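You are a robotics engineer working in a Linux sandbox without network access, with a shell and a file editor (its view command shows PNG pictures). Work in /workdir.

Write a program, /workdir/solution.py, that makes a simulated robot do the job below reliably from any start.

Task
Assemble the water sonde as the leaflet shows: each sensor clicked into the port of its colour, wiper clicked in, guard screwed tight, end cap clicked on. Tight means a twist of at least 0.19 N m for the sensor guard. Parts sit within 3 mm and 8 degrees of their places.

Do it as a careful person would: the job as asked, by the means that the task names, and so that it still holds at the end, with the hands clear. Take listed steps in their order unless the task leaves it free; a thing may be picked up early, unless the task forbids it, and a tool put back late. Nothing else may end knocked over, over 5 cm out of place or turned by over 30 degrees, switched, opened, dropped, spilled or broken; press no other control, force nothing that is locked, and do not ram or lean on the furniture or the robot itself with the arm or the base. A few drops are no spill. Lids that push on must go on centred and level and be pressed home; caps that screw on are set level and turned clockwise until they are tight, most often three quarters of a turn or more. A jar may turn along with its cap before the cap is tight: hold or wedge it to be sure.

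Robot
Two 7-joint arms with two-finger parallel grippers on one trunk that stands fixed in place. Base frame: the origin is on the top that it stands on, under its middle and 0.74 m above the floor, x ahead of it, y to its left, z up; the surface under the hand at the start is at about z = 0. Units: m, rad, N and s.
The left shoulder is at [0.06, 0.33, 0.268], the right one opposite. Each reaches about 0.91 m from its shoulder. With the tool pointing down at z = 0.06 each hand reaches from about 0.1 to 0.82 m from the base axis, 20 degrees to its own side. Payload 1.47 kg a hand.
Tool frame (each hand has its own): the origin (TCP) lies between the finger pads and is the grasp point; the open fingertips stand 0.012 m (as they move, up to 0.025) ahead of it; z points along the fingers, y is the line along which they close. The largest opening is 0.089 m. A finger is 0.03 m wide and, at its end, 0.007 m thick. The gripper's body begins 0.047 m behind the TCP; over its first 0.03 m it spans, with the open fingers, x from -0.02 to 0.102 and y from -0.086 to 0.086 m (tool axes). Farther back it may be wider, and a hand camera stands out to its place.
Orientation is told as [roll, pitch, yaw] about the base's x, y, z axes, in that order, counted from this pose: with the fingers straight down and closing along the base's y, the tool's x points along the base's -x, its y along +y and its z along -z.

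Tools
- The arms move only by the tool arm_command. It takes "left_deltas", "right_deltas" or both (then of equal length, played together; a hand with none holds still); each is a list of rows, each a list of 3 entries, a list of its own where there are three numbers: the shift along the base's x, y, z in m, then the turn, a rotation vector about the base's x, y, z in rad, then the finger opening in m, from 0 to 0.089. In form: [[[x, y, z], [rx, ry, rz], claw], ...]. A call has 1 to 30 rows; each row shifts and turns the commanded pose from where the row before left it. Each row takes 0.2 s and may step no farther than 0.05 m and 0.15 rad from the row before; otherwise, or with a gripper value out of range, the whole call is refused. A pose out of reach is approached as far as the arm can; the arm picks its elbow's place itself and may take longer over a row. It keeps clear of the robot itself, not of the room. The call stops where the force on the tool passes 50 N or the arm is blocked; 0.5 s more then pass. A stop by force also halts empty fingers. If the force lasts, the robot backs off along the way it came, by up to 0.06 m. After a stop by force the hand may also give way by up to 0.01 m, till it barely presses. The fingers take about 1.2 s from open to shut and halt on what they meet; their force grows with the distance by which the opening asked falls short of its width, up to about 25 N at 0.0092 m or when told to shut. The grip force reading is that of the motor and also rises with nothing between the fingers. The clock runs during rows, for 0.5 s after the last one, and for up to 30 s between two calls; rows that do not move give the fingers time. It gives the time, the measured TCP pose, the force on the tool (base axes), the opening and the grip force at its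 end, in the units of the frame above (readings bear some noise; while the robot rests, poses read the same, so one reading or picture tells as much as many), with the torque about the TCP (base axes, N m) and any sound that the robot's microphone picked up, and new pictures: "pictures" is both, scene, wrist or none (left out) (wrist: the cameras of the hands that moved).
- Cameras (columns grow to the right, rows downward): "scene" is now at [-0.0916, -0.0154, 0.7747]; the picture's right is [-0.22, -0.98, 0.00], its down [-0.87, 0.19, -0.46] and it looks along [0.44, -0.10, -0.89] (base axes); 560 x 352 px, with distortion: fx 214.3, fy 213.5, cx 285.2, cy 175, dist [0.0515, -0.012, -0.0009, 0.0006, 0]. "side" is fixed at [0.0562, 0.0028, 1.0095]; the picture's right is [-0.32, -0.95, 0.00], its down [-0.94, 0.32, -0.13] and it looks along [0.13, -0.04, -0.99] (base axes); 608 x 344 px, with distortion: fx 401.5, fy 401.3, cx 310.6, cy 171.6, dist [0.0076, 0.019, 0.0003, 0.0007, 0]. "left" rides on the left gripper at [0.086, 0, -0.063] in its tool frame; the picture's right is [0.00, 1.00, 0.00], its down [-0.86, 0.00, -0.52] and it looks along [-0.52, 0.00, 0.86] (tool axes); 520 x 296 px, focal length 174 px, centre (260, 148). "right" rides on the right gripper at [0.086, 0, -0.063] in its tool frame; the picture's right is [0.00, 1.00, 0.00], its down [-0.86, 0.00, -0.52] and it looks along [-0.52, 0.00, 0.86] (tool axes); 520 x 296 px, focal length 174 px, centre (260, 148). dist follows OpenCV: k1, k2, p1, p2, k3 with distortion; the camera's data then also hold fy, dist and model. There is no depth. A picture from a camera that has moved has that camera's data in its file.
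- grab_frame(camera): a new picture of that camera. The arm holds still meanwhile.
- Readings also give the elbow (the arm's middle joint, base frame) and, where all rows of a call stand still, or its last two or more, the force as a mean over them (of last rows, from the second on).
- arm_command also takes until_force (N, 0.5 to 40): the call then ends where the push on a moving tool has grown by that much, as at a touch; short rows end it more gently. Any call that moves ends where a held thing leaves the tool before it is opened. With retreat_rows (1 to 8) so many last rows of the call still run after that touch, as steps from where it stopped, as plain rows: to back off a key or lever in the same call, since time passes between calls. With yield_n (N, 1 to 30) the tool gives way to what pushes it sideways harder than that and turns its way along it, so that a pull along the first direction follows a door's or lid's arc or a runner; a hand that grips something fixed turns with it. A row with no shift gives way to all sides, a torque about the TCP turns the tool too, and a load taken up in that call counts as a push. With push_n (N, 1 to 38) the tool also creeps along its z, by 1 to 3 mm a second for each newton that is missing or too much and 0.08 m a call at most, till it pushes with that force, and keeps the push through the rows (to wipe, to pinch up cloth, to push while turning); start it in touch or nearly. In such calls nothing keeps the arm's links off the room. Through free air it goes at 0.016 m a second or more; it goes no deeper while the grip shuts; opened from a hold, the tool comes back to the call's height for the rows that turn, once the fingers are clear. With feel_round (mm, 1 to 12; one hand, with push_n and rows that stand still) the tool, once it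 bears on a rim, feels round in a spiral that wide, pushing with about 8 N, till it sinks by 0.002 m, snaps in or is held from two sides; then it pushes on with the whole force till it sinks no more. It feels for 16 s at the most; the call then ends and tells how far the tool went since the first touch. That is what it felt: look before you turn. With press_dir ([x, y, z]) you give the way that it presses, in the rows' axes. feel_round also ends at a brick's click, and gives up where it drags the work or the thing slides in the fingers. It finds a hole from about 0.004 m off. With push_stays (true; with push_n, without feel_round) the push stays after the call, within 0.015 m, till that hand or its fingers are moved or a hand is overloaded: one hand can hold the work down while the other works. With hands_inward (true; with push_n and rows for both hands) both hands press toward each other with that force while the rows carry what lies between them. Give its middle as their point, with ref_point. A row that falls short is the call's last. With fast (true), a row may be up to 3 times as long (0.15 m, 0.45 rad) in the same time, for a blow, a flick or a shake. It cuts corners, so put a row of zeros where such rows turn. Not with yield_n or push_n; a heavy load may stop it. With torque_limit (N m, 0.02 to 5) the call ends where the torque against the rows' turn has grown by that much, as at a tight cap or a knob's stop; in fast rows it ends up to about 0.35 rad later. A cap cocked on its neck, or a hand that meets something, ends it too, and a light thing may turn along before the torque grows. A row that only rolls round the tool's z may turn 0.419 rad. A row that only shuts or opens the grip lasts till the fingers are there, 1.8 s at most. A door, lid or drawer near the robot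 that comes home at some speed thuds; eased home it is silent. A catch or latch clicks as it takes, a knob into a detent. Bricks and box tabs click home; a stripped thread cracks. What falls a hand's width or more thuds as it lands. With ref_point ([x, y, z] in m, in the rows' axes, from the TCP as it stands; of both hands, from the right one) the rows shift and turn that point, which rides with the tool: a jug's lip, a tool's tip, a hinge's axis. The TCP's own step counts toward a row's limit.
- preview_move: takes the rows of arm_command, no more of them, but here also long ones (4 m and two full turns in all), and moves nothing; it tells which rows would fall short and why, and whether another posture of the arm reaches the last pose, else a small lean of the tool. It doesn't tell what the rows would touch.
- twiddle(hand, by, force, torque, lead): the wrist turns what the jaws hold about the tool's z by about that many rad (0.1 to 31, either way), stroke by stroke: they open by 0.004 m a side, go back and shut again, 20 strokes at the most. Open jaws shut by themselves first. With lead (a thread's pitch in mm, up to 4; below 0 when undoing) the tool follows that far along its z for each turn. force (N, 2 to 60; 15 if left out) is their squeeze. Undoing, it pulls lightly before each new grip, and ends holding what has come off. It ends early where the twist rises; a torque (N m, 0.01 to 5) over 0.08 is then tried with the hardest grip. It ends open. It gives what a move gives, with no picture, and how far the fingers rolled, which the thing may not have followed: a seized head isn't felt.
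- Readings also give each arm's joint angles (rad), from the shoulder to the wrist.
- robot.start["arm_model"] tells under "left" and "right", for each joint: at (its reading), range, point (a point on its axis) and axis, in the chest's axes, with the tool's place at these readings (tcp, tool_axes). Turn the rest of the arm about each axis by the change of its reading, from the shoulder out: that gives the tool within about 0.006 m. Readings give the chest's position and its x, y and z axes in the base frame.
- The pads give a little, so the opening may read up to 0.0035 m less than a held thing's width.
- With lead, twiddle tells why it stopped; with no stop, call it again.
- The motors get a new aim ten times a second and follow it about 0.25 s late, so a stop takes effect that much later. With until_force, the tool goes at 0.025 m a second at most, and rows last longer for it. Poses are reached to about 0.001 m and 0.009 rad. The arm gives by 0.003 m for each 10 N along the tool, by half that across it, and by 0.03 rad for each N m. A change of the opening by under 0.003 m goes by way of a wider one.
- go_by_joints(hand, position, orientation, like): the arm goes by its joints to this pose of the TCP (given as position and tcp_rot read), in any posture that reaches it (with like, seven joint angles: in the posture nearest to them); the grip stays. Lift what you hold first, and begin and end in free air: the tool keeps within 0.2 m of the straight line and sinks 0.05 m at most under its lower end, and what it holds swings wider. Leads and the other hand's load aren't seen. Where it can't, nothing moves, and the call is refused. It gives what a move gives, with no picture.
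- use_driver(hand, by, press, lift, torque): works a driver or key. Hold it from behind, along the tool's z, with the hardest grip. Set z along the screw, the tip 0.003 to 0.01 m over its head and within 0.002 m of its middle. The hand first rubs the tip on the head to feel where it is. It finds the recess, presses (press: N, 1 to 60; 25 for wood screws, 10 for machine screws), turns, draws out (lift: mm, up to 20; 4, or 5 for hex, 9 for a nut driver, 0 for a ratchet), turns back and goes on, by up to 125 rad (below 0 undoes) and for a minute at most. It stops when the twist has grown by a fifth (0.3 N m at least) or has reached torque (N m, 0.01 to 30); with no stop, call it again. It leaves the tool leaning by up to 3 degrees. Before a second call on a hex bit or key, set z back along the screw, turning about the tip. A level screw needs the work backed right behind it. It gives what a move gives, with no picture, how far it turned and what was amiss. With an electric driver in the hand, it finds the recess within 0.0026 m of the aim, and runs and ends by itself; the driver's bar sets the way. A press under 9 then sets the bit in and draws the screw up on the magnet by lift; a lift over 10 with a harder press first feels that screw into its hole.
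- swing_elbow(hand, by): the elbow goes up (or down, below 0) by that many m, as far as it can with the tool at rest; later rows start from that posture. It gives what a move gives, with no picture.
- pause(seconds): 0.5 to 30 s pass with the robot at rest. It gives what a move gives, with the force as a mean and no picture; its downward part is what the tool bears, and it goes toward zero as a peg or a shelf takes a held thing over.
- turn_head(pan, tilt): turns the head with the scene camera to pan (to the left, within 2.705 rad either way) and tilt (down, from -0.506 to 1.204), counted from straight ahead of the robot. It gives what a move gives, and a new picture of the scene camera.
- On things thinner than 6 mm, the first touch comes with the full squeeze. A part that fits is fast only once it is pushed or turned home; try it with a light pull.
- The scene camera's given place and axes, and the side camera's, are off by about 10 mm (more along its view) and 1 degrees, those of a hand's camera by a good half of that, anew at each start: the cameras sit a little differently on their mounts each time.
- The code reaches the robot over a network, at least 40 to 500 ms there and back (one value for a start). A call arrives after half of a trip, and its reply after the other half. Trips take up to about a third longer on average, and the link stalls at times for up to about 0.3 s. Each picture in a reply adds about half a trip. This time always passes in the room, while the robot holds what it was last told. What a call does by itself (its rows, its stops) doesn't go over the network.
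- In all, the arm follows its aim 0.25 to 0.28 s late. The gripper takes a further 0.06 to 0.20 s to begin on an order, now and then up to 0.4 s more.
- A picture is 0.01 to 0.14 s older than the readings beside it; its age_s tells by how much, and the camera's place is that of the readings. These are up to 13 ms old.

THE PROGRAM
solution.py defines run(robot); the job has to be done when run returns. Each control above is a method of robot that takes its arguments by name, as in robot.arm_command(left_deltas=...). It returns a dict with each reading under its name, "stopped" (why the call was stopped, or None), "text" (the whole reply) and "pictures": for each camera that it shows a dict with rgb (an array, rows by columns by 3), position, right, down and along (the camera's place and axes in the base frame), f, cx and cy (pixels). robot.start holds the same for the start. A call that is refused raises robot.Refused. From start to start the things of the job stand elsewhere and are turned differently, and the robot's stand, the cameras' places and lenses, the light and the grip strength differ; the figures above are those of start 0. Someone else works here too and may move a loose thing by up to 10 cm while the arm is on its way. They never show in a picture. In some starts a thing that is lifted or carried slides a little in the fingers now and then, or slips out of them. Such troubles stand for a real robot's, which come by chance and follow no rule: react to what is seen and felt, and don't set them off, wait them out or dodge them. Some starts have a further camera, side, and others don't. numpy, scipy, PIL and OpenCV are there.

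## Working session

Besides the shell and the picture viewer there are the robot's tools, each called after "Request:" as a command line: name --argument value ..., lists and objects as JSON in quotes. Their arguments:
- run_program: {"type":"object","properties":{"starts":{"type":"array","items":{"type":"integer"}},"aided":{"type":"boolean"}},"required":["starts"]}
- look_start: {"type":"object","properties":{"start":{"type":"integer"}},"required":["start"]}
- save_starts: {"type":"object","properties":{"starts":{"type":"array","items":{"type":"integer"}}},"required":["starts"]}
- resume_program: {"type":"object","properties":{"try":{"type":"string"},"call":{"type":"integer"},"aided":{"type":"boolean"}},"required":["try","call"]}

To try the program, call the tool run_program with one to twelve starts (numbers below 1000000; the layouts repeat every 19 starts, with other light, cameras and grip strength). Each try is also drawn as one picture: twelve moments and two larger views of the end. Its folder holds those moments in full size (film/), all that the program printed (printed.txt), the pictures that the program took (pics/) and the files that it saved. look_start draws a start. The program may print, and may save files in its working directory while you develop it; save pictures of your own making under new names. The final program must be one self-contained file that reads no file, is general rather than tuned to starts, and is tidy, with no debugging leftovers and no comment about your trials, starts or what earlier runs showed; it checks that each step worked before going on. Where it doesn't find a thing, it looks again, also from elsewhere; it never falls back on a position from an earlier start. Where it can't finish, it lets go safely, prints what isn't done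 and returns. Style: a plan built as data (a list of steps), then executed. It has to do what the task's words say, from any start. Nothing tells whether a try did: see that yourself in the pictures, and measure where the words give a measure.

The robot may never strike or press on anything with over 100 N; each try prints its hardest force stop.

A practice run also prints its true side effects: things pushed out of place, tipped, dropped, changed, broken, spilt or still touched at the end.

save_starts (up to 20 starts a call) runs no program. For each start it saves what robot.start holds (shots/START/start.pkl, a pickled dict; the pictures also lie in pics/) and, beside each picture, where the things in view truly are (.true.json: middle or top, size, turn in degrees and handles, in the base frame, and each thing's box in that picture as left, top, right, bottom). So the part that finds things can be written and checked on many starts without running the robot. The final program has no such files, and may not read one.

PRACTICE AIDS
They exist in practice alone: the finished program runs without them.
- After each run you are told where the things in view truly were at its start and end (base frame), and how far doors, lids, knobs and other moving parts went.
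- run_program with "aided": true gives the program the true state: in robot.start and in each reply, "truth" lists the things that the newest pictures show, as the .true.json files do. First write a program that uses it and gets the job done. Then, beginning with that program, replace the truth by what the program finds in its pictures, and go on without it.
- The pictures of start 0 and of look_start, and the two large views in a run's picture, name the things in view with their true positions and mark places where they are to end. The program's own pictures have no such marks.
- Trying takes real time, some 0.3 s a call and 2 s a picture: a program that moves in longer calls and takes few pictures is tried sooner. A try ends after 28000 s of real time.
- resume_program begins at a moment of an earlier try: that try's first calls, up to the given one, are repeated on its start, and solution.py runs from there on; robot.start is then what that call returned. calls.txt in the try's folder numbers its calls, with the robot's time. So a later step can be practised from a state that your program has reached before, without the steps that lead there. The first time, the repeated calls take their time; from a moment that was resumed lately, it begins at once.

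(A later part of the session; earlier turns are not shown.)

```bash
cd /workdir; ls; wc -l src/*.py; ls runs | tail -20
```

```text
__pycache__
dev
pics
runs
shots
solution.py
src
src_old
src_run017
start0
view
  171 src/a_geometry.py
  244 src/b_parts.py
  344 src/c_vision.py
  191 src/d_hand.py
  233 src/e_bench.py
  489 src/f_job.py
 1672 total
018_start306
018_start307
018_start308
018_start309
018_start310
018_start311
018_start312
018_start313
018_start322
018_start326
019_start307
019_start308
019_start312
019_start314
020_start11
020_start13
020_start15
020_start5
020_start7
020_start9
```

```bash
cd /workdir; cat src/f_job.py
```

```text
# ---------------------------------------------------------------------------- the job

SURE = 0.55  # support from which a part counts as seen
TIGHT = 0.19  # N m
TIGHTENING = 0.30  # N m
STROKE = 2.6  # by so much the wrist turns the guard in one grip
SEAT_SHIFT, SEAT_TILT = 0.003, math.radians(8)
ATTEMPTS = 7
TABLE = (0.3 * X, (0.28, 0.75))  # its middle and how far it reaches along x and y

# Places (ahead, outward) from which each hand looks over its half of the table.
SURVEY = [(0.38, 0.18), (0.44, 0.42), (0.30, 0.50), (0.48, 0.16), (0.28, 0.17)]

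# Twist, lean and roll of the tool, and where the ports are to lie from it.
CALIBRATION = [(0.0, 0.0, 0.0, (0.02, 0.0, 0.12)),
               (-1.6, 0.0, 0.0, (0.06, 0.0, 0.055)),
               (-0.8, 0.0, 0.35, (0.03, -0.05, 0.065)),
               (0.0, -0.45, 0.0, (0.075, 0.0, 0.07)),
               (0.0, 0.3, 0.0, (-0.02, 0.0, 0.06)),
               (0.8, 0.0, -0.35, (0.03, 0.05, 0.065)),
               (1.6, 0.0, 0.0, (0.06, 0.0, 0.055))]


class Job:
    """The steps of the assembly and the skills that they share."""

    def __init__(self, robot):
        self.robot = robot
        self.hands = [Hand(robot, "left"), Hand(robot, "right")]
        self.bench = Bench(self.hands)
        self.parts = self.bench.parts
        self.screwed = 0.0  # how far the guard has been turned on its thread

    # ------------------------------------------------------------ getting about

    def travel(self, hand, goal):
        hand.play(self.bench.way(hand, goal))

    def park(self, hand):
        if hand.aim.gap(hand.home)[0] > 0.01:
            self.travel(hand, hand.home)
        if hand.claw < WIDE_OPEN:
            hand.set_claw(WIDE_OPEN)
        if abs(hand.reading("joint angles") - hand.chain.solve(hand.home)).max() > 0.3:
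            hand.go_by_joints(hand.home)

    def call_on(self, hand):
        """Leaves the table to this hand."""
        self.park(self.bench.other(hand))

    # ------------------------------------------------------------ finding things

    def look(self, hand):
        data = self.robot.grab_frame(camera=hand.side)["pictures"][hand.side]
        return Picture(data, hand, [(h.pose, float(h.reading("opening"))) for h in self.hands])

    def surveys(self):
        """Pairs of pictures of the whole table, each pair from other places."""
        for hand in self.hands:
            self.park(hand)
        for ahead, outward in SURVEY:
            pictures = []
            for hand in self.hands:
                self.call_on(hand)
                self.travel(hand, Pose(ahead * X + outward * hand.outward + 0.30 * Z, hand.home.R))
                pictures.append(self.look(hand))
            yield pictures

    def look_round(self, place):
        """Close pictures of a place from three sides."""
        def viewpoints(hand):
            poses = [self.bench.viewpoint(hand, place, twist, (0.005, 0.0, 0.1))
                     for twist in (-0.9, 0.0, 0.9)]
            return [pose for pose in poses if pose]

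        hand, poses = max(((hand, viewpoints(hand)) for hand in self.bench.nearest_first(place)),
                          key=lambda option: len(option[1]))
        self.call_on(hand)
        pictures = []
        for pose in poses:
            self.travel(hand, pose)
            pictures.append(self.look(hand))
        return pictures

    def sightings(self, part, pictures, near, reach):
        """Poses at which the pictures may show the part, with their support, the best first."""
        roughs = likely_poses(part, pictures, near, reach, 5, self.bench.may_rest)
        found = [match(part, rough, pictures, self.bench.solids(but=part))
                 for rough in [*roughs, part.pose] if rough]
        return sorted(((pose, share) for pose, share in found if self.bench.may_rest(part, pose)),
                      key=lambda sighting: -sighting[1])

    def recognise(self, part, pictures, near, reach):
        """Notes where the part is if the pictures clearly show it; returns whether they do."""
        found = self.sightings(part, pictures, near, reach)
        if found and found[0][1] > SURE:
            part.pose = found[0][0]
            return True
        return False

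    def guesses(self, part):
        """Where to look for the part: where it was, where the surveys show it, then everywhere."""
        if part.pose:
            yield part.pose
        for pictures in self.surveys():
            for pose, share in self.sightings(part, pictures, *TABLE)[:2]:
                if share > 0.7 * SURE:
                    yield pose
        for aside, ahead in itertools.product((0.15, -0.15, 0.4, -0.4), (0.4, 0.18)):
            yield Pose(ahead * X + (self.bench.face.p[1] + aside) * Y)

    def find(self, part):
        """Measures the part's pose from close by."""
        for part.pose in self.guesses(part):
            for _ in range(3):
                place = part.middle(part.pose)
                pictures = self.look_round(place)
                if len(pictures) < 2 or not self.recognise(part, pictures, place, 0.16):
                    break
                if norm(part.middle(part.pose) - place) < 0.03:
                    part.pose = settled(part, part.pose, pictures, self.bench.solids(but=part))
                    return
        part.pose = None
        raise Hitch(f"the {part.name} is nowhere to be seen")

    def gone(self, part, pictures):
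        """Whether the pictures show the place where the part was, but not the part."""
        screens = self.bench.solids(but=part)
        in_view = sum(len(e.points) for e in part_edges(part, part.pose, pictures, screens, 0))
        return in_view > 40 and fit(part, part.pose, pictures, screens, leeway=0.001)[1] < 0.3

    def note_strays(self, pictures, near, but):
        """Notes whether the guard or the end cap has been moved to near this place."""
        for part in self.bench.strays(but):
            for rough in likely_poses(part, pictures, near, 0.12, 2, self.bench.may_rest):
                pose, share = fit(part, rough, pictures, self.bench.solids(but=part), turns=Z[None])
                news = not part.pose or norm(part.middle(pose) - part.middle(part.pose)) > 0.015
                if news and share > 1.2 * SURE:
                    part.pose = pose

    def inspect(self, hand, trifle):
        """Looks with both cameras how the load sits; returns how far it slid, if over a trifle."""
        part, pose, watcher = hand.load, hand.load_pose, self.bench.other(hand)
        if post := self.bench.lookout(watcher, part.middle(pose)):
            self.travel(watcher, post)
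        pictures = [self.look(h) for h in self.hands]
        self.park(watcher)
        slid = pose_in_fingers(part, pose, hand.pose, pictures, self.bench.solids(but=part))
        if slide(pose, slid) < trifle:
            return 0.0
        hand.hold = hand.pose.inverse() @ slid
        return slide(pose, slid)

    def check_seat(self, part):
        """Looks at a part that has gone into its place, and objects if it is seen to be off."""
        pictures = self.look_round(part.middle(part.seat))
        pose, share = match(part, part.seat, pictures, self.bench.solids(but=part))
        part.pose = pose if share > SURE else part.seat
        if (norm(part.top(part.pose) - part.top(part.seat)) > SEAT_SHIFT
                or angle_between(part.pose.axis, Z) > SEAT_TILT):
            raise Hitch(f"the {part.name} does not sit right")
        part.pose = Pose(part.seat.p, swing(part.pose.axis, Z) @ part.pose.R)

    # ------------------------------------------------------------ handling things

    def seize(self, part, hand, grip):
        """Brings the fingers down round the part, watching for things that move, and shuts them."""
        self.call_on(hand)
        hand.claw = part.wide
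        self.travel(hand, self.bench.aloft(hand, grip.shifted(0.04 * Z)))
        for height in np.linspace(hand.aim.p[2] - grip.p[2], 0.022, 3):
            if hand.play([grip.shifted(height * Z)], 0.005, until_force=TOUCH):
                raise Hitch(f"the hand met something on its way down to the {part.name}")
            pictures = [self.look(hand)]
            if self.gone(part, pictures):
                raise Hitch(f"the {part.name} is no longer where it was")
            self.note_strays(pictures, grip.p, but=part)
            if self.bench.cost(hand, part, grip, part.wide, 0.0005) == math.inf:
                raise Hitch(f"something now bars the way to the {part.name}")
        if not hand.lower_to(grip) and hand.pose.p[2] > grip.p[2] + 0.004:
            raise Hitch(f"the fingers met something on their way down to the {part.name}")
        if self.gone(part, [self.look(hand)]):
            raise Hitch(f"the {part.name} is not between the fingers")
        hand.grasp(part, part.pose)

    def pick(self, part, hand, grip):
        self.seize(part, hand, grip)
        if not hand.lift_off():
            self.let_go(hand)
            raise Hitch(f"the {part.name} does not come free")
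        part.seated = False

    def let_go(self, hand):
        part = hand.load
        part.pose, hand.load = hand.load_pose, None
        hand.withdraw(part, self.bench.ceiling())

    def carry(self, hand, goal, trifle):
        """Brings the load over the goal and makes sure how it sits in the fingers."""
        for _ in range(3):
            tool, cost = self.bench.placing(hand, hand.load, hand.hold, goal)
            if cost == math.inf:
                raise Hitch(f"the {hand.load.name} sits too badly in the fingers")
            self.travel(hand, self.bench.aloft(hand, tool).shifted(0.01 * Z))
            if self.inspect(hand, trifle) < 0.005:
                return

    def place(self, hand, goal):
        """Puts the load in its seat or on a rest, and lets go of it."""
        part = hand.load
        seating = goal is part.seat
        plunge, push = (part.plunge, part.push) if seating else (STUB, 5)

        def arrived():
            if seating and part.clicks:
                return hand.clicked
            return bears and hand.load_pose.p[2] < goal.p[2] + plunge - 0.004

        for trifle in part.trifles:
            self.carry(hand, goal, trifle)
            bears = hand.press_into(goal, plunge, push)
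            if bears and not arrived() and (seating or goal is part.holder):
                hand.feel_round(push)
            if arrived():
                part.seated = seating
                return self.let_go(hand)
        raise Hitch(f"the {part.name} does not go down into place")

    def hand_over(self, giver):
        """Passes a load that is held by its side to the other hand; returns whether there is a way."""
        part, taker = giver.load, self.bench.other(giver)
        for _ in range(3):
            if not (meeting := self.bench.meeting(giver, part, giver.hold)):
                return False
            self.travel(giver, meeting[0])
            self.inspect(giver, 0.0)
            if meeting := self.bench.meeting(giver, part, giver.hold, [giver.pose]):
                break
        else:
            return False
        grip, taker.claw = meeting[1], part.wide
        self.travel(taker, grip.backed(RUN_UP))
        try:
            if taker.play([grip], 2 * CREEP, until_force=TOUCH):
                raise Hitch(f"the fingers met the {part.name} as they came to take it over")
            taker.grasp(part, giver.load_pose)
            giver.load = None
            giver.set_claw(part.wide)
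        finally:
            idle = giver if taker.load else taker
            idle.play([idle.aim.backed(RUN_UP)], 0.008)
        self.park(giver)
        return True

    def unload(self, hand):
        """Sets the load on a rest, or failing that lowers it till it touches the board."""
        part = hand.load
        rests = (rest for rest in self.bench.rests(part)
                 if self.bench.placing(hand, part, hand.hold, rest)[1] < math.inf)
        for rest in itertools.islice(rests, 3):
            with contextlib.suppress(Hitch):
                return self.place(hand, rest)
        spot = max(self.bench.spots(part), key=lambda spot: spot[1] + spot[0] @ hand.outward / 10)[0]
        tool = Pose(spot, pointing_down(hand.facing(spot)))
        self.travel(hand, self.bench.aloft(hand, tool))
        hand.play([tool], 0.005, until_force=TOUCH)
        self.let_go(hand)

    def move_aside(self, part):
        """Moves the part to a rest; returns whether there is a way to do so."""
        if part.stands:
            choices = (self.bench.transfer(part, rest) for rest in self.bench.rests(part)[:4])
        else:
            choices = self.bench.side_grips(part)
        for hand, grip in filter(None, choices):
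            self.pick(part, hand, grip)
            self.unload(hand)
            return True
        return False

    def make_room(self, part):
        """Moves away what stands close to the part; returns whether anything was moved."""
        for stray in self.bench.strays(but=part):
            if stray.pose and norm((stray.middle(stray.pose) - part.middle(part.pose))[:2]) < 0.105:
                self.find(stray)
                if self.move_aside(stray):
                    return True
        return False

    def fetch(self, part):
        """Takes the part in a grip with which it can be put in its seat; returns the hand."""
        for _ in range(4):
            self.find(part)
            choice = self.bench.transfer(part, part.seat) if part.stands else self.bench.side_grip(part)
            if choice:
                hand, grip = choice
                self.pick(part, hand, grip)
                if part.stands:
                    return hand
                if self.hand_over(hand):
                    self.carry(self.bench.other(hand), part.seat, 0.0)
                    return self.bench.other(hand)
                self.unload(hand)
            elif not (self.make_room(part) or self.move_aside(part)):
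                break
        raise Hitch(f"the {part.name} lies where no hand can grip it well")

    def write_off(self, hand):
        """Notes that the load has fallen: into its seat if it was over that, else onto the table."""
        part, under = hand.load, hand.load_pose.p * (X + Y)
        part.pose = part.seat if norm((under - part.seat.p)[:2]) < 0.01 else Pose(under)
        hand.load = None

    def recover(self):
        """Gets both hands empty and out of the way after a hitch."""
        for hand in sorted(self.hands, key=lambda h: (h.load is not None, -abs(h.pose.p[1]))):
            hand.send(self.robot.pause, seconds=1.5)
            if hand.load and hand.empty:
                self.write_off(hand)
            if hand.load:
                self.unload(hand)
            self.park(hand)

    # ------------------------------------------------------------ the steps

    def unfold(self):
        for hand in sorted(self.hands, key=lambda h: -h.pose.p @ h.outward):
            hand.go_by_joints(hand.home)
        if any(hand.pose.gap(hand.home)[0] > 0.02 for hand in self.hands):
            raise Hitch("the arms did not reach their starting posture")

    def measure_ports(self, hand, near):
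        """Calibrates the hand's camera on the ports; returns their places, or None."""
        self.call_on(hand)
        sightings = []
        for twist, lean, roll, at in CALIBRATION:
            if pose := self.bench.viewpoint(hand, near, twist, at, [lean], roll):
                self.travel(hand, pose)
                picture = self.look(hand)
                if (rings := see_ports(picture, near, 0.055)) is not None:
                    sightings.append((picture, rings))
        if len(sightings) < 5:
            return None
        ports, miss = calibrate(hand, sightings)
        return ports if miss < 1.0 else None

    def find_sonde(self):
        """Finds the ports, calibrates both cameras on them, and so learns each part's place."""
        left, right = self.hands
        for picture in itertools.chain.from_iterable(self.surveys()):
            rings = see_ports(picture, 0.28 * X + FACE_HEIGHT * Z, (0.17, 0.35))
            if rings is None:
                continue
            self.bench.face = Pose(rings.mean(0))
            if (ports := self.measure_ports(left, rings.mean(0))) is None:
                continue
            if (again := self.measure_ports(right, ports.mean(0))) is not None:
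                right.add_bias((ports - again).mean(0))
                return self.bench.place_sonde(ports)
        raise Hitch("the sonde's ports are nowhere to be seen")

    def take_stock(self):
        """Finds all the loose parts, so that the hands can keep clear of them."""
        racked = [part for part in self.parts.values() if part.plunge == STUB]
        plain_to_see = [part for part in self.parts.values() if not part.arm]
        for pictures in self.surveys():
            for part in plain_to_see:
                if not part.pose:
                    self.recognise(part, pictures, *TABLE)
            if all(part.pose for part in plain_to_see):
                break
        for part in plain_to_see:
            if not (part.pose and part in racked):
                self.find(part)
        rack = np.mean([part.middle(part.pose) for part in racked if part.pose], 0)
        pictures = self.look_round(rack)
        for part in racked:
            if not self.recognise(part, pictures, rack, 0.14):
                self.find(part)
            part.holder = Pose(part.pose.p, swing(part.pose.axis, Z) @ part.pose.R)
        self.bench.fixtures += [Solid(part.holder, RACK) for part in racked]

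    def click_in(self, name):
        part = self.parts[name]
        self.place(self.fetch(part), part.seat)
        self.check_seat(part)

    def turn_wiper(self):
        """The wiper can spin in the fingers; this turns it in its port to point as in the leaflet."""
        wiper = self.parts["wiper"]
        for _ in range(3):
            error = rotvec_of(wiper.seat.R @ wiper.pose.R.T)[2]
            if abs(error) < SEAT_TILT / 2 or not (choice := self.bench.transfer(wiper, wiper.seat)):
                return
            hand = choice[0]
            self.seize(wiper, *choice)
            hand.play([hand.aim.turned(error * Z, wiper.seat.p)], torque_limit=0.15)
            self.let_go(hand)
            self.check_seat(wiper)

    def set_guard(self):
        guard = self.parts["guard"]
        self.place(self.fetch(guard), guard.seat)

    def screw_stroke(self, hand):
        """Grips the guard and turns it clockwise as far as it goes; returns the twist reached."""
        guard = self.parts["guard"]
        turns_left = max(0.0, THREAD_TURNS - self.screwed / (2 * math.pi))
        top = guard.seat.p + (GUARD_LENGTH + turns_left * THREAD_PITCH) * Z
        grip = Pose(top - (guard.bite - fingertip(guard.width) - 0.003) * Z,
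                    pointing_down(hand.facing(top) + STROKE / 2))
        hand.claw = guard.wide
        self.travel(hand, self.bench.aloft(hand, grip))
        if not hand.lower_to(grip):
            raise Hitch("the fingers met something on their way down to the guard")
        try:
            hand.set_claw(0.0)
            if not hand.grips(guard):
                raise Hitch("the guard is not between the fingers")
            at_rest, twists = hand.twist(), [0.0]
            if hand.play([hand.aim.turned(-STROKE * Z, hand.aim.p)], push_n=4, torque_limit=0.15):
                twists.append(hand.twist() - at_rest)
                while twists[-1] < TIGHTENING and len(twists) < 12:
                    hand.play([hand.aim.turned(-0.06 * Z, hand.aim.p)])
                    twists.append(hand.twist() - at_rest)
            return max(twists)
        finally:
            self.screwed += grip.gap(hand.pose)[1]
            hand.withdraw(guard, self.bench.ceiling())

    def screw_guard(self):
        face = self.bench.face
        hand = min(self.hands, key=lambda h: abs(norm(face.p - h.chain.shoulder) - 0.46))
        self.call_on(hand)
        if not any(self.screw_stroke(hand) > (TIGHT + TIGHTENING) / 2 for _ in range(10)):
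            raise Hitch("the guard does not get tight")
        self.check_seat(self.parts["guard"])

    def clear_away(self):
        for hand in self.hands:
            self.park(hand)

    def carry_out(self, step):
        """Tries a step till it has worked, clearing up after each hitch; returns whether it did."""
        setbacks = (Hitch, self.robot.Refused)
        for _ in range(ATTEMPTS):
            try:
                step.action(self, *step.arguments)
                return True
            except setbacks as hitch:
                print(f"While trying to {step.words}: {hitch}.")
            for _ in range(3):
                with contextlib.suppress(*setbacks):
                    self.recover()
                    break
        return False


@dataclass(frozen=True)
class Step:
    words: str
    action: Callable
    arguments: tuple = ()


PLAN = [
    Step("bring the arms into their working posture", Job.unfold),
    Step("find the sonde's ports", Job.find_sonde),
    Step("find the loose parts", Job.take_stock),
    *(Step(f"click the {colour} sensor into the {colour} port", Job.click_in, (f"{colour} sensor",))
      for colour in SENSOR_LENGTHS),
    Step("click the wiper in", Job.click_in, ("wiper",)),
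    Step("point the wiper as in the leaflet", Job.turn_wiper),
    Step("set the guard on its thread", Job.set_guard),
    Step("screw the guard tight", Job.screw_guard),
    Step("click the end cap on", Job.click_in, ("end cap",)),
    Step("take the hands away", Job.clear_away),
]


def run(robot):
    job = Job(robot)
    for number, step in enumerate(PLAN):
        if not job.carry_out(step):
            print("Not done: " + "; ".join(left.words for left in PLAN[number:]) + ".")
            return
    print("The sonde is assembled.")
```

```bash
cd /workdir; cat src/d_hand.py src/e_bench.py
```

```text
# ---------------------------------------------------------------------------- moving

CREEP = 0.002  # per row; the arm is at its most exact in such short steps
TOUCH = 4.0
LIGHT_PULL = 10.0
LINK_RADIUS = 0.055


class Hitch(Exception):
    """A step did not go as meant; it may be tried again."""


class Hand:
    """One arm with its gripper and camera."""

    def __init__(self, robot, side):
        self.robot, self.side = robot, side
        self.chain = Chain(robot.start, side)
        self.reply = robot.start
        self.bias = ZERO  # added to its readings, so that both hands agree on places
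        self.camera_error = Pose()
        self.aim = self.pose  # the commanded pose, from which rows are counted
        self.claw = WIDE_OPEN
        self.load = None  # the part in its fingers
        self.hold = None  # that part's pose in the tool frame
        self.clicked = False  # whether a click was heard since it took that part
        self.outward = Y * np.sign(self.chain.shoulder[1])
        self.home = Pose(0.36 * X + 0.45 * self.outward + 0.30 * Z, pointing_down(math.pi))

    def send(self, control, **arguments):
        self.reply = control(**arguments)
        self.clicked |= any(word in str(self.reply.get("heard")) for word in ("snap", "click"))

    def send_rows(self, rows, **options):
        self.send(self.robot.arm_command, **{f"{self.side}_deltas": list(rows)}, **options)

    def reading(self, name):
        return np.array(self.reply[f"{self.side}_{name}"])

    @property
    def pose(self):
        axes = Rotation.from_euler("xyz", self.reading("tcp_rot")).as_matrix() @ FINGERS_DOWN
        return Pose(self.reading("position") + self.bias, axes)

    @property
    def load_pose(self):
        return self.pose @ self.hold

    def grips(self, part):
        return 0.6 * part.width < self.reading("opening") < part.width + 0.004

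    @property
    def empty(self):
        """Whether the fingers have shut on nothing."""
        return self.reading("opening") < 0.003

    def underside(self, pose):
        """Height of the lowest point of the gripper and its load at this pose."""
        lowest = pose.to_world(gripper_points(self.claw))[:, 2].min()
        return min(lowest, self.load.bottom(pose @ self.hold)) if self.load else lowest

    def balls(self, pose, opening, joints=None):
        """Centres and radii of balls that make up the gripper and the forearm, or None."""
        if joints is None and (joints := self.chain.solve(pose)) is None:
            return None
        gripper, links = pose.to_world(gripper_points(opening)), self.chain.links(joints)
        return np.vstack([gripper, links]), np.repeat([0, LINK_RADIUS], [len(gripper), len(links)])

    def keeps_off(self, others, air, poses, opening):
        """Whether it reaches all these poses and there leaves so much air to the other arm's balls."""
        return all(mine and (cdist(mine[0], others[0]) - mine[1][:, None] - others[1]).min() > air
                   for mine in (self.balls(pose, opening) for pose in poses))

    def facing(self, place):
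        """The yaw at which the wrist is untwisted over this place."""
        back = self.chain.shoulder - place
        return math.atan2(back[1], back[0])

    def rows(self, poses, stride):
        """Rows that lead from the commanded pose through these poses, each with its end pose."""
        rows, last = [], self.aim
        for pose in poses:
            distance, angle = last.gap(pose)
            count = max(1, math.ceil(distance / stride - 0.01), math.ceil(angle / 0.14))
            shift, spin = (pose.p - last.p) / count, rotvec_of(pose.R @ last.R.T) / count
            rows += [([shift.tolist(), spin.tolist(), self.claw], last.toward(pose, k / count))
                     for k in range(1, count + 1)]
            last = pose
        return rows

    def play(self, poses, stride=0.04, **options):
        """Moves through the poses.  Returns whether a touch or a torque ended the move early."""
        rows = self.rows(poses + poses[-1:], stride)
        for first in range(0, len(rows), 30):
            deltas, ends = zip(*rows[first:first + 30])
            self.send_rows(deltas, **options)
            stop = self.reply["stopped"] or ""
            short = any("out of reach" in key for key in self.reply)
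            if "row's line" in stop:
                line = [a.toward(b, share) for a, b in zip((self.aim, *ends), ends)
                        for share in np.linspace(0, 1, 60)]
                self.aim = line[norm([pose.p for pose in line] - self.pose.p, axis=1).argmin()]
            else:
                self.aim = self.pose if stop or short or "push_n" in options else ends[-1]
            if self.load and ("left the tool" in stop or self.empty):
                raise Hitch(f"the {self.load.name} slipped out of the fingers")
            if short or (stop and "asked" not in stop):
                raise Hitch(f"the {self.side} hand fell short: {stop or 'out of reach'}")
            if stop:
                return True
        return False

    def set_claw(self, opening):
        self.claw = opening
        self.play([self.aim])

    def lower_to(self, pose):
        """Comes down gently on a pose, less the offset that the readings show on the way.

        Returns whether it got there without touching anything.
        """
        offset = ZERO
        for height, stride, share in ((0.022, 0.005, 0), (0.010, CREEP, 1), (0.006, CREEP, 1 / 2),
                                      (0.003, CREEP, 1 / 3), (0.0, CREEP, 0)):
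            if self.play([pose.shifted(height * Z - offset)], stride, until_force=TOUCH):
                return False
            offset = offset + share * (self.pose.p - self.aim.p - offset)
        return True

    def press_into(self, goal, plunge, push):
        """Lowers the load into a place of this depth; returns whether it came to bear on anything."""
        tool = self.lined_up(goal)
        self.lower_to(tool.shifted((plunge + 0.003) * Z))
        depth = self.aim.p[2] - tool.p[2] + 0.013
        return self.play([self.aim.shifted(-depth * Z)], CREEP, until_force=push)

    def feel_round(self, push):
        """Spirals with the load pressed on a rim, till it sinks in."""
        self.send_rows([[[0, 0, 0], [0, 0, 0], self.claw]] * 3,
                       push_n=push, feel_round=4, press_dir=[0, 0, -1])
        self.aim = self.pose

    def lift_off(self):
        """Lifts the load a little; returns whether it came free under a light pull."""
        return not self.play([self.aim.shifted(0.016 * Z)], 2 * CREEP, until_force=LIGHT_PULL)

    def grasp(self, part, pose):
        """Shuts the fingers on the part at this pose; they bring it midway between them."""
        hold = self.pose.inverse() @ pose
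        self.set_claw(0.0)
        if not self.grips(part):
            self.set_claw(part.wide)
            raise Hitch(f"the fingers did not get hold of the {part.name}")
        pinch = hold.to_world((part.length - part.bite / 2) * Z)
        square = swing(hold.axis, unit(hold.axis * (X + Z)))
        self.load, self.hold = part, hold.turned(rotvec_of(square), pinch).shifted(-pinch * Y)
        self.clicked = False

    def lined_up(self, goal):
        """The tool pose nearest to the present one that has the load at the goal."""
        now = self.aim @ self.hold
        if not (self.load.arm and goal is self.load.seat):
            goal = Pose(goal.p, swing(now.axis, goal.axis) @ now.R)
        return goal @ self.hold.inverse()

    def withdraw(self, part, height):
        """Lets go of the part and lifts the fingers off it."""
        self.set_claw(part.loose)
        rise = max(part.bite + 0.012, height - self.underside(self.aim))
        self.play([self.aim.shifted(rise * Z)], 2 * CREEP)
        self.claw = WIDE_OPEN

    def twist(self):
        """The torque on the tool about the vertical, as a mean of several readings."""
        torques = []
        for _ in range(3):
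            self.send(self.robot.pause, seconds=0.5)
            torques.append(self.reading("moment")[2])
        return np.mean(torques)

    def add_bias(self, shift):
        self.bias, self.aim = self.bias + shift, self.aim.shifted(shift)

    def go_by_joints(self, pose):
        """Goes to a pose in free air and there takes the posture with the elbow up."""
        self.send(self.robot.go_by_joints, hand=self.side, position=(pose.p - self.bias).tolist(),
                  orientation=Rotation.from_matrix(pose.R @ FINGERS_DOWN).as_euler("xyz").tolist(),
                  like=self.chain.solve(pose).tolist())
        self.aim = self.pose if self.reply["stopped"] else pose


# ---------------------------------------------------------------------------- planning

HEADROOM = 0.145  # higher than any loose part stands
RUN_UP = 0.07  # a hand comes to a hand-over, or leaves it, this far along its fingers
SIDE_LEANS = (0.0, -0.3, 0.3, -0.55, 0.55, -0.8, 0.8)  # of the tool toward a lying part's top
WIPER_FLATS = [1, 11, 13, 23]  # grips, out of 24, that meet flats of its head and miss its arm


def cheapest_first(options):
    """Those pairs of a cost and a choice whose cost is finite, in its order."""
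    return sorted((option for option in options if option[0] < math.inf), key=lambda o: o[0])


def pinch(part, pivot, axes, past, up, depth):
    """The tool pose with the fingertips so far past the pivot, yet at most so deep below it."""
    tool = Pose(pivot, axes).backed(fingertip(part.width) - past)
    deepest = ((pivot - tool.to_world(gripper_sweep(part.width, part.wide))) @ up).max()
    return tool.shifted(max(0.0, deepest - depth) * up)


class Bench:
    """What is known to be on the table, and the hand poses that keep clear of it."""

    def __init__(self, hands):
        self.hands = hands
        self.parts = make_parts()
        self.face = None  # pose of the face with the ports
        self.fixtures = [Solid(Pose(), [Drum(0.0, 0.16, 0.105), Drum(0.16, 0.85, 0.08)])]
        self.fixtures += [Solid(Pose(hand.chain.shoulder * (X + Y)), [Drum(0.0, 0.32, 0.066)])
                          for hand in hands]

    def place_sonde(self, ports):
        """Sets every part's seat.  As in the leaflet, the wiper points between green and blue."""
        centre, port = ports.mean(0), dict(zip(SENSOR_LENGTHS, ports))
        between = port["green"] + port["blue"] - 2 * centre
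        self.face = Pose(centre, turn(math.atan2(between[1], between[0]) * Z))
        self.fixtures.append(Solid(self.face, BODY))
        guard_top = centre + (GUARD_LENGTH - GUARD_DEPTH) * Z
        for part in self.parts.values():
            mouth = guard_top if part.name == "end cap" else port.get(part.colour, centre)
            part.seat = Pose(mouth - part.plunge * Z, self.face.R)

    def other(self, hand):
        return next(h for h in self.hands if h is not hand)

    def nearest_first(self, place):
        return sorted(self.hands, key=lambda hand: norm(place - hand.chain.shoulder))

    def solids(self, but=None):
        known = [part for part in self.parts.values() if part.pose and part is not but]
        return self.fixtures + [solid for part in known for solid in part.solids(part.pose)]

    def strays(self, but):
        """The other parts that still stand about freely."""
        return [p for p in self.parts.values() if not (p.holder or p.seated or p is but)]

    def ceiling(self):
        """A height at which the way is free all over the table."""
        tops = [part.seat.p[2] + part.length for part in self.parts.values() if part.seated]
        return max([HEADROOM] + [top + 0.014 for top in tops])

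    def aloft(self, hand, pose):
        return pose.shifted(max(0.0, self.ceiling() - hand.underside(pose)) * Z)

    def way(self, hand, goal):
        """Poses that lead up, over everything as the joints find it easiest, and down to the goal."""
        start, end = self.aloft(hand, hand.aim), self.aloft(hand, goal)
        first, last = hand.chain.solve(start), hand.chain.solve(end)
        over = []
        if first is not None and last is not None:
            count = math.ceil(abs(last - first).max() / 0.12)
            for share in np.arange(1, count) / count:
                pose = hand.chain.forward(first + share * (last - first))[0]
                pose.p[2] = start.toward(end, share).p[2]
                over.append(self.aloft(hand, pose))
        return [start, *over, end, goal]

    def room(self, points, but=None):
        """The clearance of the points from all known things and the bounds of the work space.

        Those bounds leave out the leaflet, which leans back from behind the board.
        """
        ahead, aside, _ = (points - self.face.p).T
        leaflet = np.maximum(0.58 * points[:, 2] - 0.81 * (ahead - 0.22), abs(aside) - 0.24)
        bounds = min(leaflet.min(), 0.42 - ahead.max(), 0.68 - abs(aside).max())
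        return min(bounds, *(solid.clearance(points) for solid in self.solids(but)))

    def may_rest(self, part, pose):
        """Whether the part can be at this pose: in its seat or a free place, and over the table."""
        free = self.room(part.middle(pose)[None], but=part) > 0.003
        return (free or norm(pose.p - part.seat.p) < part.plunge + 0.003) and part.bottom(pose) > -0.005

    def strain(self, hand, pose):
        """How awkward the pose is for the arm; infinite if out of reach or without room for it."""
        joints = hand.chain.solve(pose) if pose.p @ hand.outward > -0.19 else None
        if joints is None or joints[5] < 0.3:
            return math.inf
        links = hand.chain.links(joints)
        if min(self.room(links), links[:, 2].min() - BOARD_HEIGHT) < LINK_RADIUS + 0.01:
            return math.inf
        return 0.3 * joints[6] ** 2 + 0.3 * joints[4] ** 2 + 6 * norm(pose.p - hand.chain.shoulder)

    def viewpoint(self, hand, place, twist, at, leans=(0.0, -0.3, -0.5, 0.3), roll=0.0):
        """A free pose over the loose parts from which the place lies about at `at` from the tool."""
        for extra, lean in itertools.product((0.0, 0.03, 0.06, 0.1), leans):
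            axes = pointing_down(hand.facing(place) + twist, lean, roll)
            pose = Pose(place - axes @ at, axes)
            pose = pose.shifted((max(0.0, HEADROOM - hand.underside(pose)) + extra) * Z)
            if (self.room(pose.to_world(gripper_points(WIDE_OPEN))) > 0.015
                    and self.strain(hand, pose) + self.strain(hand, self.aloft(hand, pose)) < math.inf):
                return pose
        return None

    def lookout(self, watcher, place):
        """A pose from which to see what the other hand holds at this place, from its side."""
        holder = self.other(watcher)
        holding = holder.balls(holder.pose, holder.load.width, holder.reading("joint angles"))
        options = []
        for distance, twist in itertools.product((0.15, 0.19, 0.24), np.linspace(-2.6, 2.6, 19)):
            yaw = watcher.facing(place) + twist
            axes = pointing_down(yaw, -0.35)
            pose = self.aloft(watcher, Pose(place + distance * axes @ unit(LENS), axes))
            cost = self.strain(watcher, pose) + 20 * distance - 5 * abs(heading(yaw) @ holder.pose.R[:, 1])
            options.append((cost, pose))
        return next((pose for _, pose in cheapest_first(options)
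                     if watcher.keeps_off(holding, 0.05, self.way(watcher, pose)[::-1], WIDE_OPEN)), None)

    def top_grips(self, part, pose, lean):
        """Tool poses all round the top of the part at this pose, leant by so much from its axis."""
        past = min(0.015, 0.75 * part.width / 2)
        pivot = pose.to_world((part.length - part.bite + past) * Z)
        frame = pose.R if part.arm else swing(Z, pose.axis) @ self.face.R
        spins = round_the_clock(24)
        return [pinch(part, pivot, frame @ pointing_down(spin, lean), past, pose.axis, past)
                for spin in (spins[WIPER_FLATS] if part.arm else spins)]

    def cost(self, hand, part, tool, opening, needed):
        """How hard it is to bring the gripper down to this pose and open it so far."""
        points = tool.to_world(gripper_sweep(part.width, opening))
        room = self.room(points, but=part)
        if room < needed or points[:, 2].min() < 0 or tool.axis[2] > 0.3:
            return math.inf
        over = tool.shifted(max(0.0, self.ceiling() + part.length - tool.p[2]) * Z)
        cramped = math.exp(-room / 0.003) + 0.3 * math.exp(-room / 0.012)
        return self.strain(hand, tool) + self.strain(hand, over) + 8 * cramped

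    def placing(self, hand, part, hold, goal):
        """The best tool pose that has the held part at the goal, and its cost."""
        back = hold.inverse()
        spins = round_the_clock(24) if goal.axis[2] > 0.7 else round_the_clock(4)[1::2]
        spins = spins - math.atan2(back.R[1, 1], back.R[0, 1])
        tools = [goal.spun(spin) @ back for spin in ([0] if part.arm and goal is part.seat else spins)]
        costs = [self.cost(hand, part, tool, part.loose, 0.0005) for tool in tools]
        return tools[np.argmin(costs)], min(costs)

    def transfer(self, part, goal):
        """The hand and the grip with which a standing part can be brought to the goal, or None."""
        for size, hand in itertools.product((0.0, 0.2, 0.4, 0.6), self.nearest_first(part.pose.p)):
            options = []
            for lean in {size, -size}:
                grips = [(self.cost(hand, part, grip, part.wide, 0.002), grip)
                         for grip in self.top_grips(part, part.pose, lean)]
                for cost, grip in cheapest_first(grips)[:2 if part.arm else 1]:
                    cost += self.placing(hand, part, grip.inverse() @ part.pose, goal)[1]
                    options.append((cost, grip))
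            for _, grip in cheapest_first(options):
                return hand, grip
        return None

    def side_grips(self, part):
        """Hands and grips with which a lying part can be picked up, the best first."""
        axis = part.pose.axis
        across = unit(np.cross(Z, axis))
        frame = np.column_stack([axis, across, np.cross(axis, across)])
        rolls = np.array([0, -1, 1]) * part.radius / (part.wide + 0.015)
        for roll, waist, lean in itertools.product(rolls, part.waists, SIDE_LEANS):
            pivot = part.pose.to_world(waist * Z)
            axes = turn(roll * axis) @ turn(lean * across) @ frame
            grips = [pinch(part, pivot, axes @ pointing_down(spin), min(0.019, part.radius),
                           Z, pivot[2] - part.bottom(part.pose) - 0.001) for spin in round_the_clock(2)]
            for _, choice in cheapest_first((self.cost(hand, part, grip, part.wide, 0.001), (hand, grip))
                                            for hand in self.hands for grip in grips):
                yield choice

    def side_grip(self, part):
        """One of the best side grips, if possible one that allows a hand-over, or None."""
        choices = list(itertools.islice(self.side_grips(part), 4))
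        for hand, grip in choices:
            if self.meeting(hand, part, grip.inverse() @ part.pose):
                return hand, grip
        return choices[0] if choices else None

    def offers(self, giver, part, hold):
        """Poses at which a hand holds out the part with its top leaning toward the other hand."""
        for aside, veer in itertools.product((0.0, -0.1, 0.1), np.linspace(-1, 1, 5)):
            axis = turn(veer * Z) @ unit(Z - 0.8 * giver.outward)
            top = np.array([0.38, aside, self.ceiling() + part.length])
            load = Pose(top, swing(Z, axis)).backed(part.length)
            tools = [load.spun(spin) @ hold.inverse() for spin in round_the_clock(16)]
            for _, tool in cheapest_first((self.cost(giver, part, tool, part.wide, 0.02), tool)
                                          for tool in tools)[:2]:
                yield tool

    def meeting(self, giver, part, hold, offers=None):
        """Poses of both hands at which the other one grips the top of the held part, or None."""
        taker, options = self.other(giver), []
        for offer in offers or self.offers(giver, part, hold):
            cost = self.strain(giver, offer) + self.strain(giver, offer.backed(RUN_UP))
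            options += [(cost + 2 * self.strain(taker, grip), (offer, grip))
                        for grip in self.top_grips(part, offer @ hold, 0.0)]
        for _, (offer, grip) in cheapest_first(options):
            way = [grip.backed(distance) for distance in np.linspace(0, RUN_UP, 8)]
            giving = giver.balls(offer, part.wide)
            if (taker.keeps_off(giving, 0.008, way, part.wide)
                    and taker.keeps_off(giving, 0.02, self.way(taker, way[-1]), part.wide)):
                return offer, grip
        return None

    def spots(self, part):
        """Places on the board at which to set the part down, with their room, the nearest first."""
        spots = [self.face.p * (X + Y) + np.array([ahead, aside, BOARD_HEIGHT])
                 for ahead in (0.11, 0.02) for aside in (-0.17, -0.24, 0.17, 0.24)]
        return [(spot, self.room(spot[None], but=part))
                for spot in sorted(spots, key=lambda spot: norm(spot - part.pose.p))]

    def rests(self, part):
        """Poses at which to set the part down: the upright ones, then the lying ones."""
        spots = [spot for spot, room in self.spots(part) if room > 0.07]
        upright = [part.holder] if part.holder else [Pose(spot) for spot in spots]
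        return upright + [Pose(spot + part.radius * Z, swing(Z, axis)).backed(part.length / 2)
                          for spot in spots for axis in (Y, -Y) if part.waists]
```

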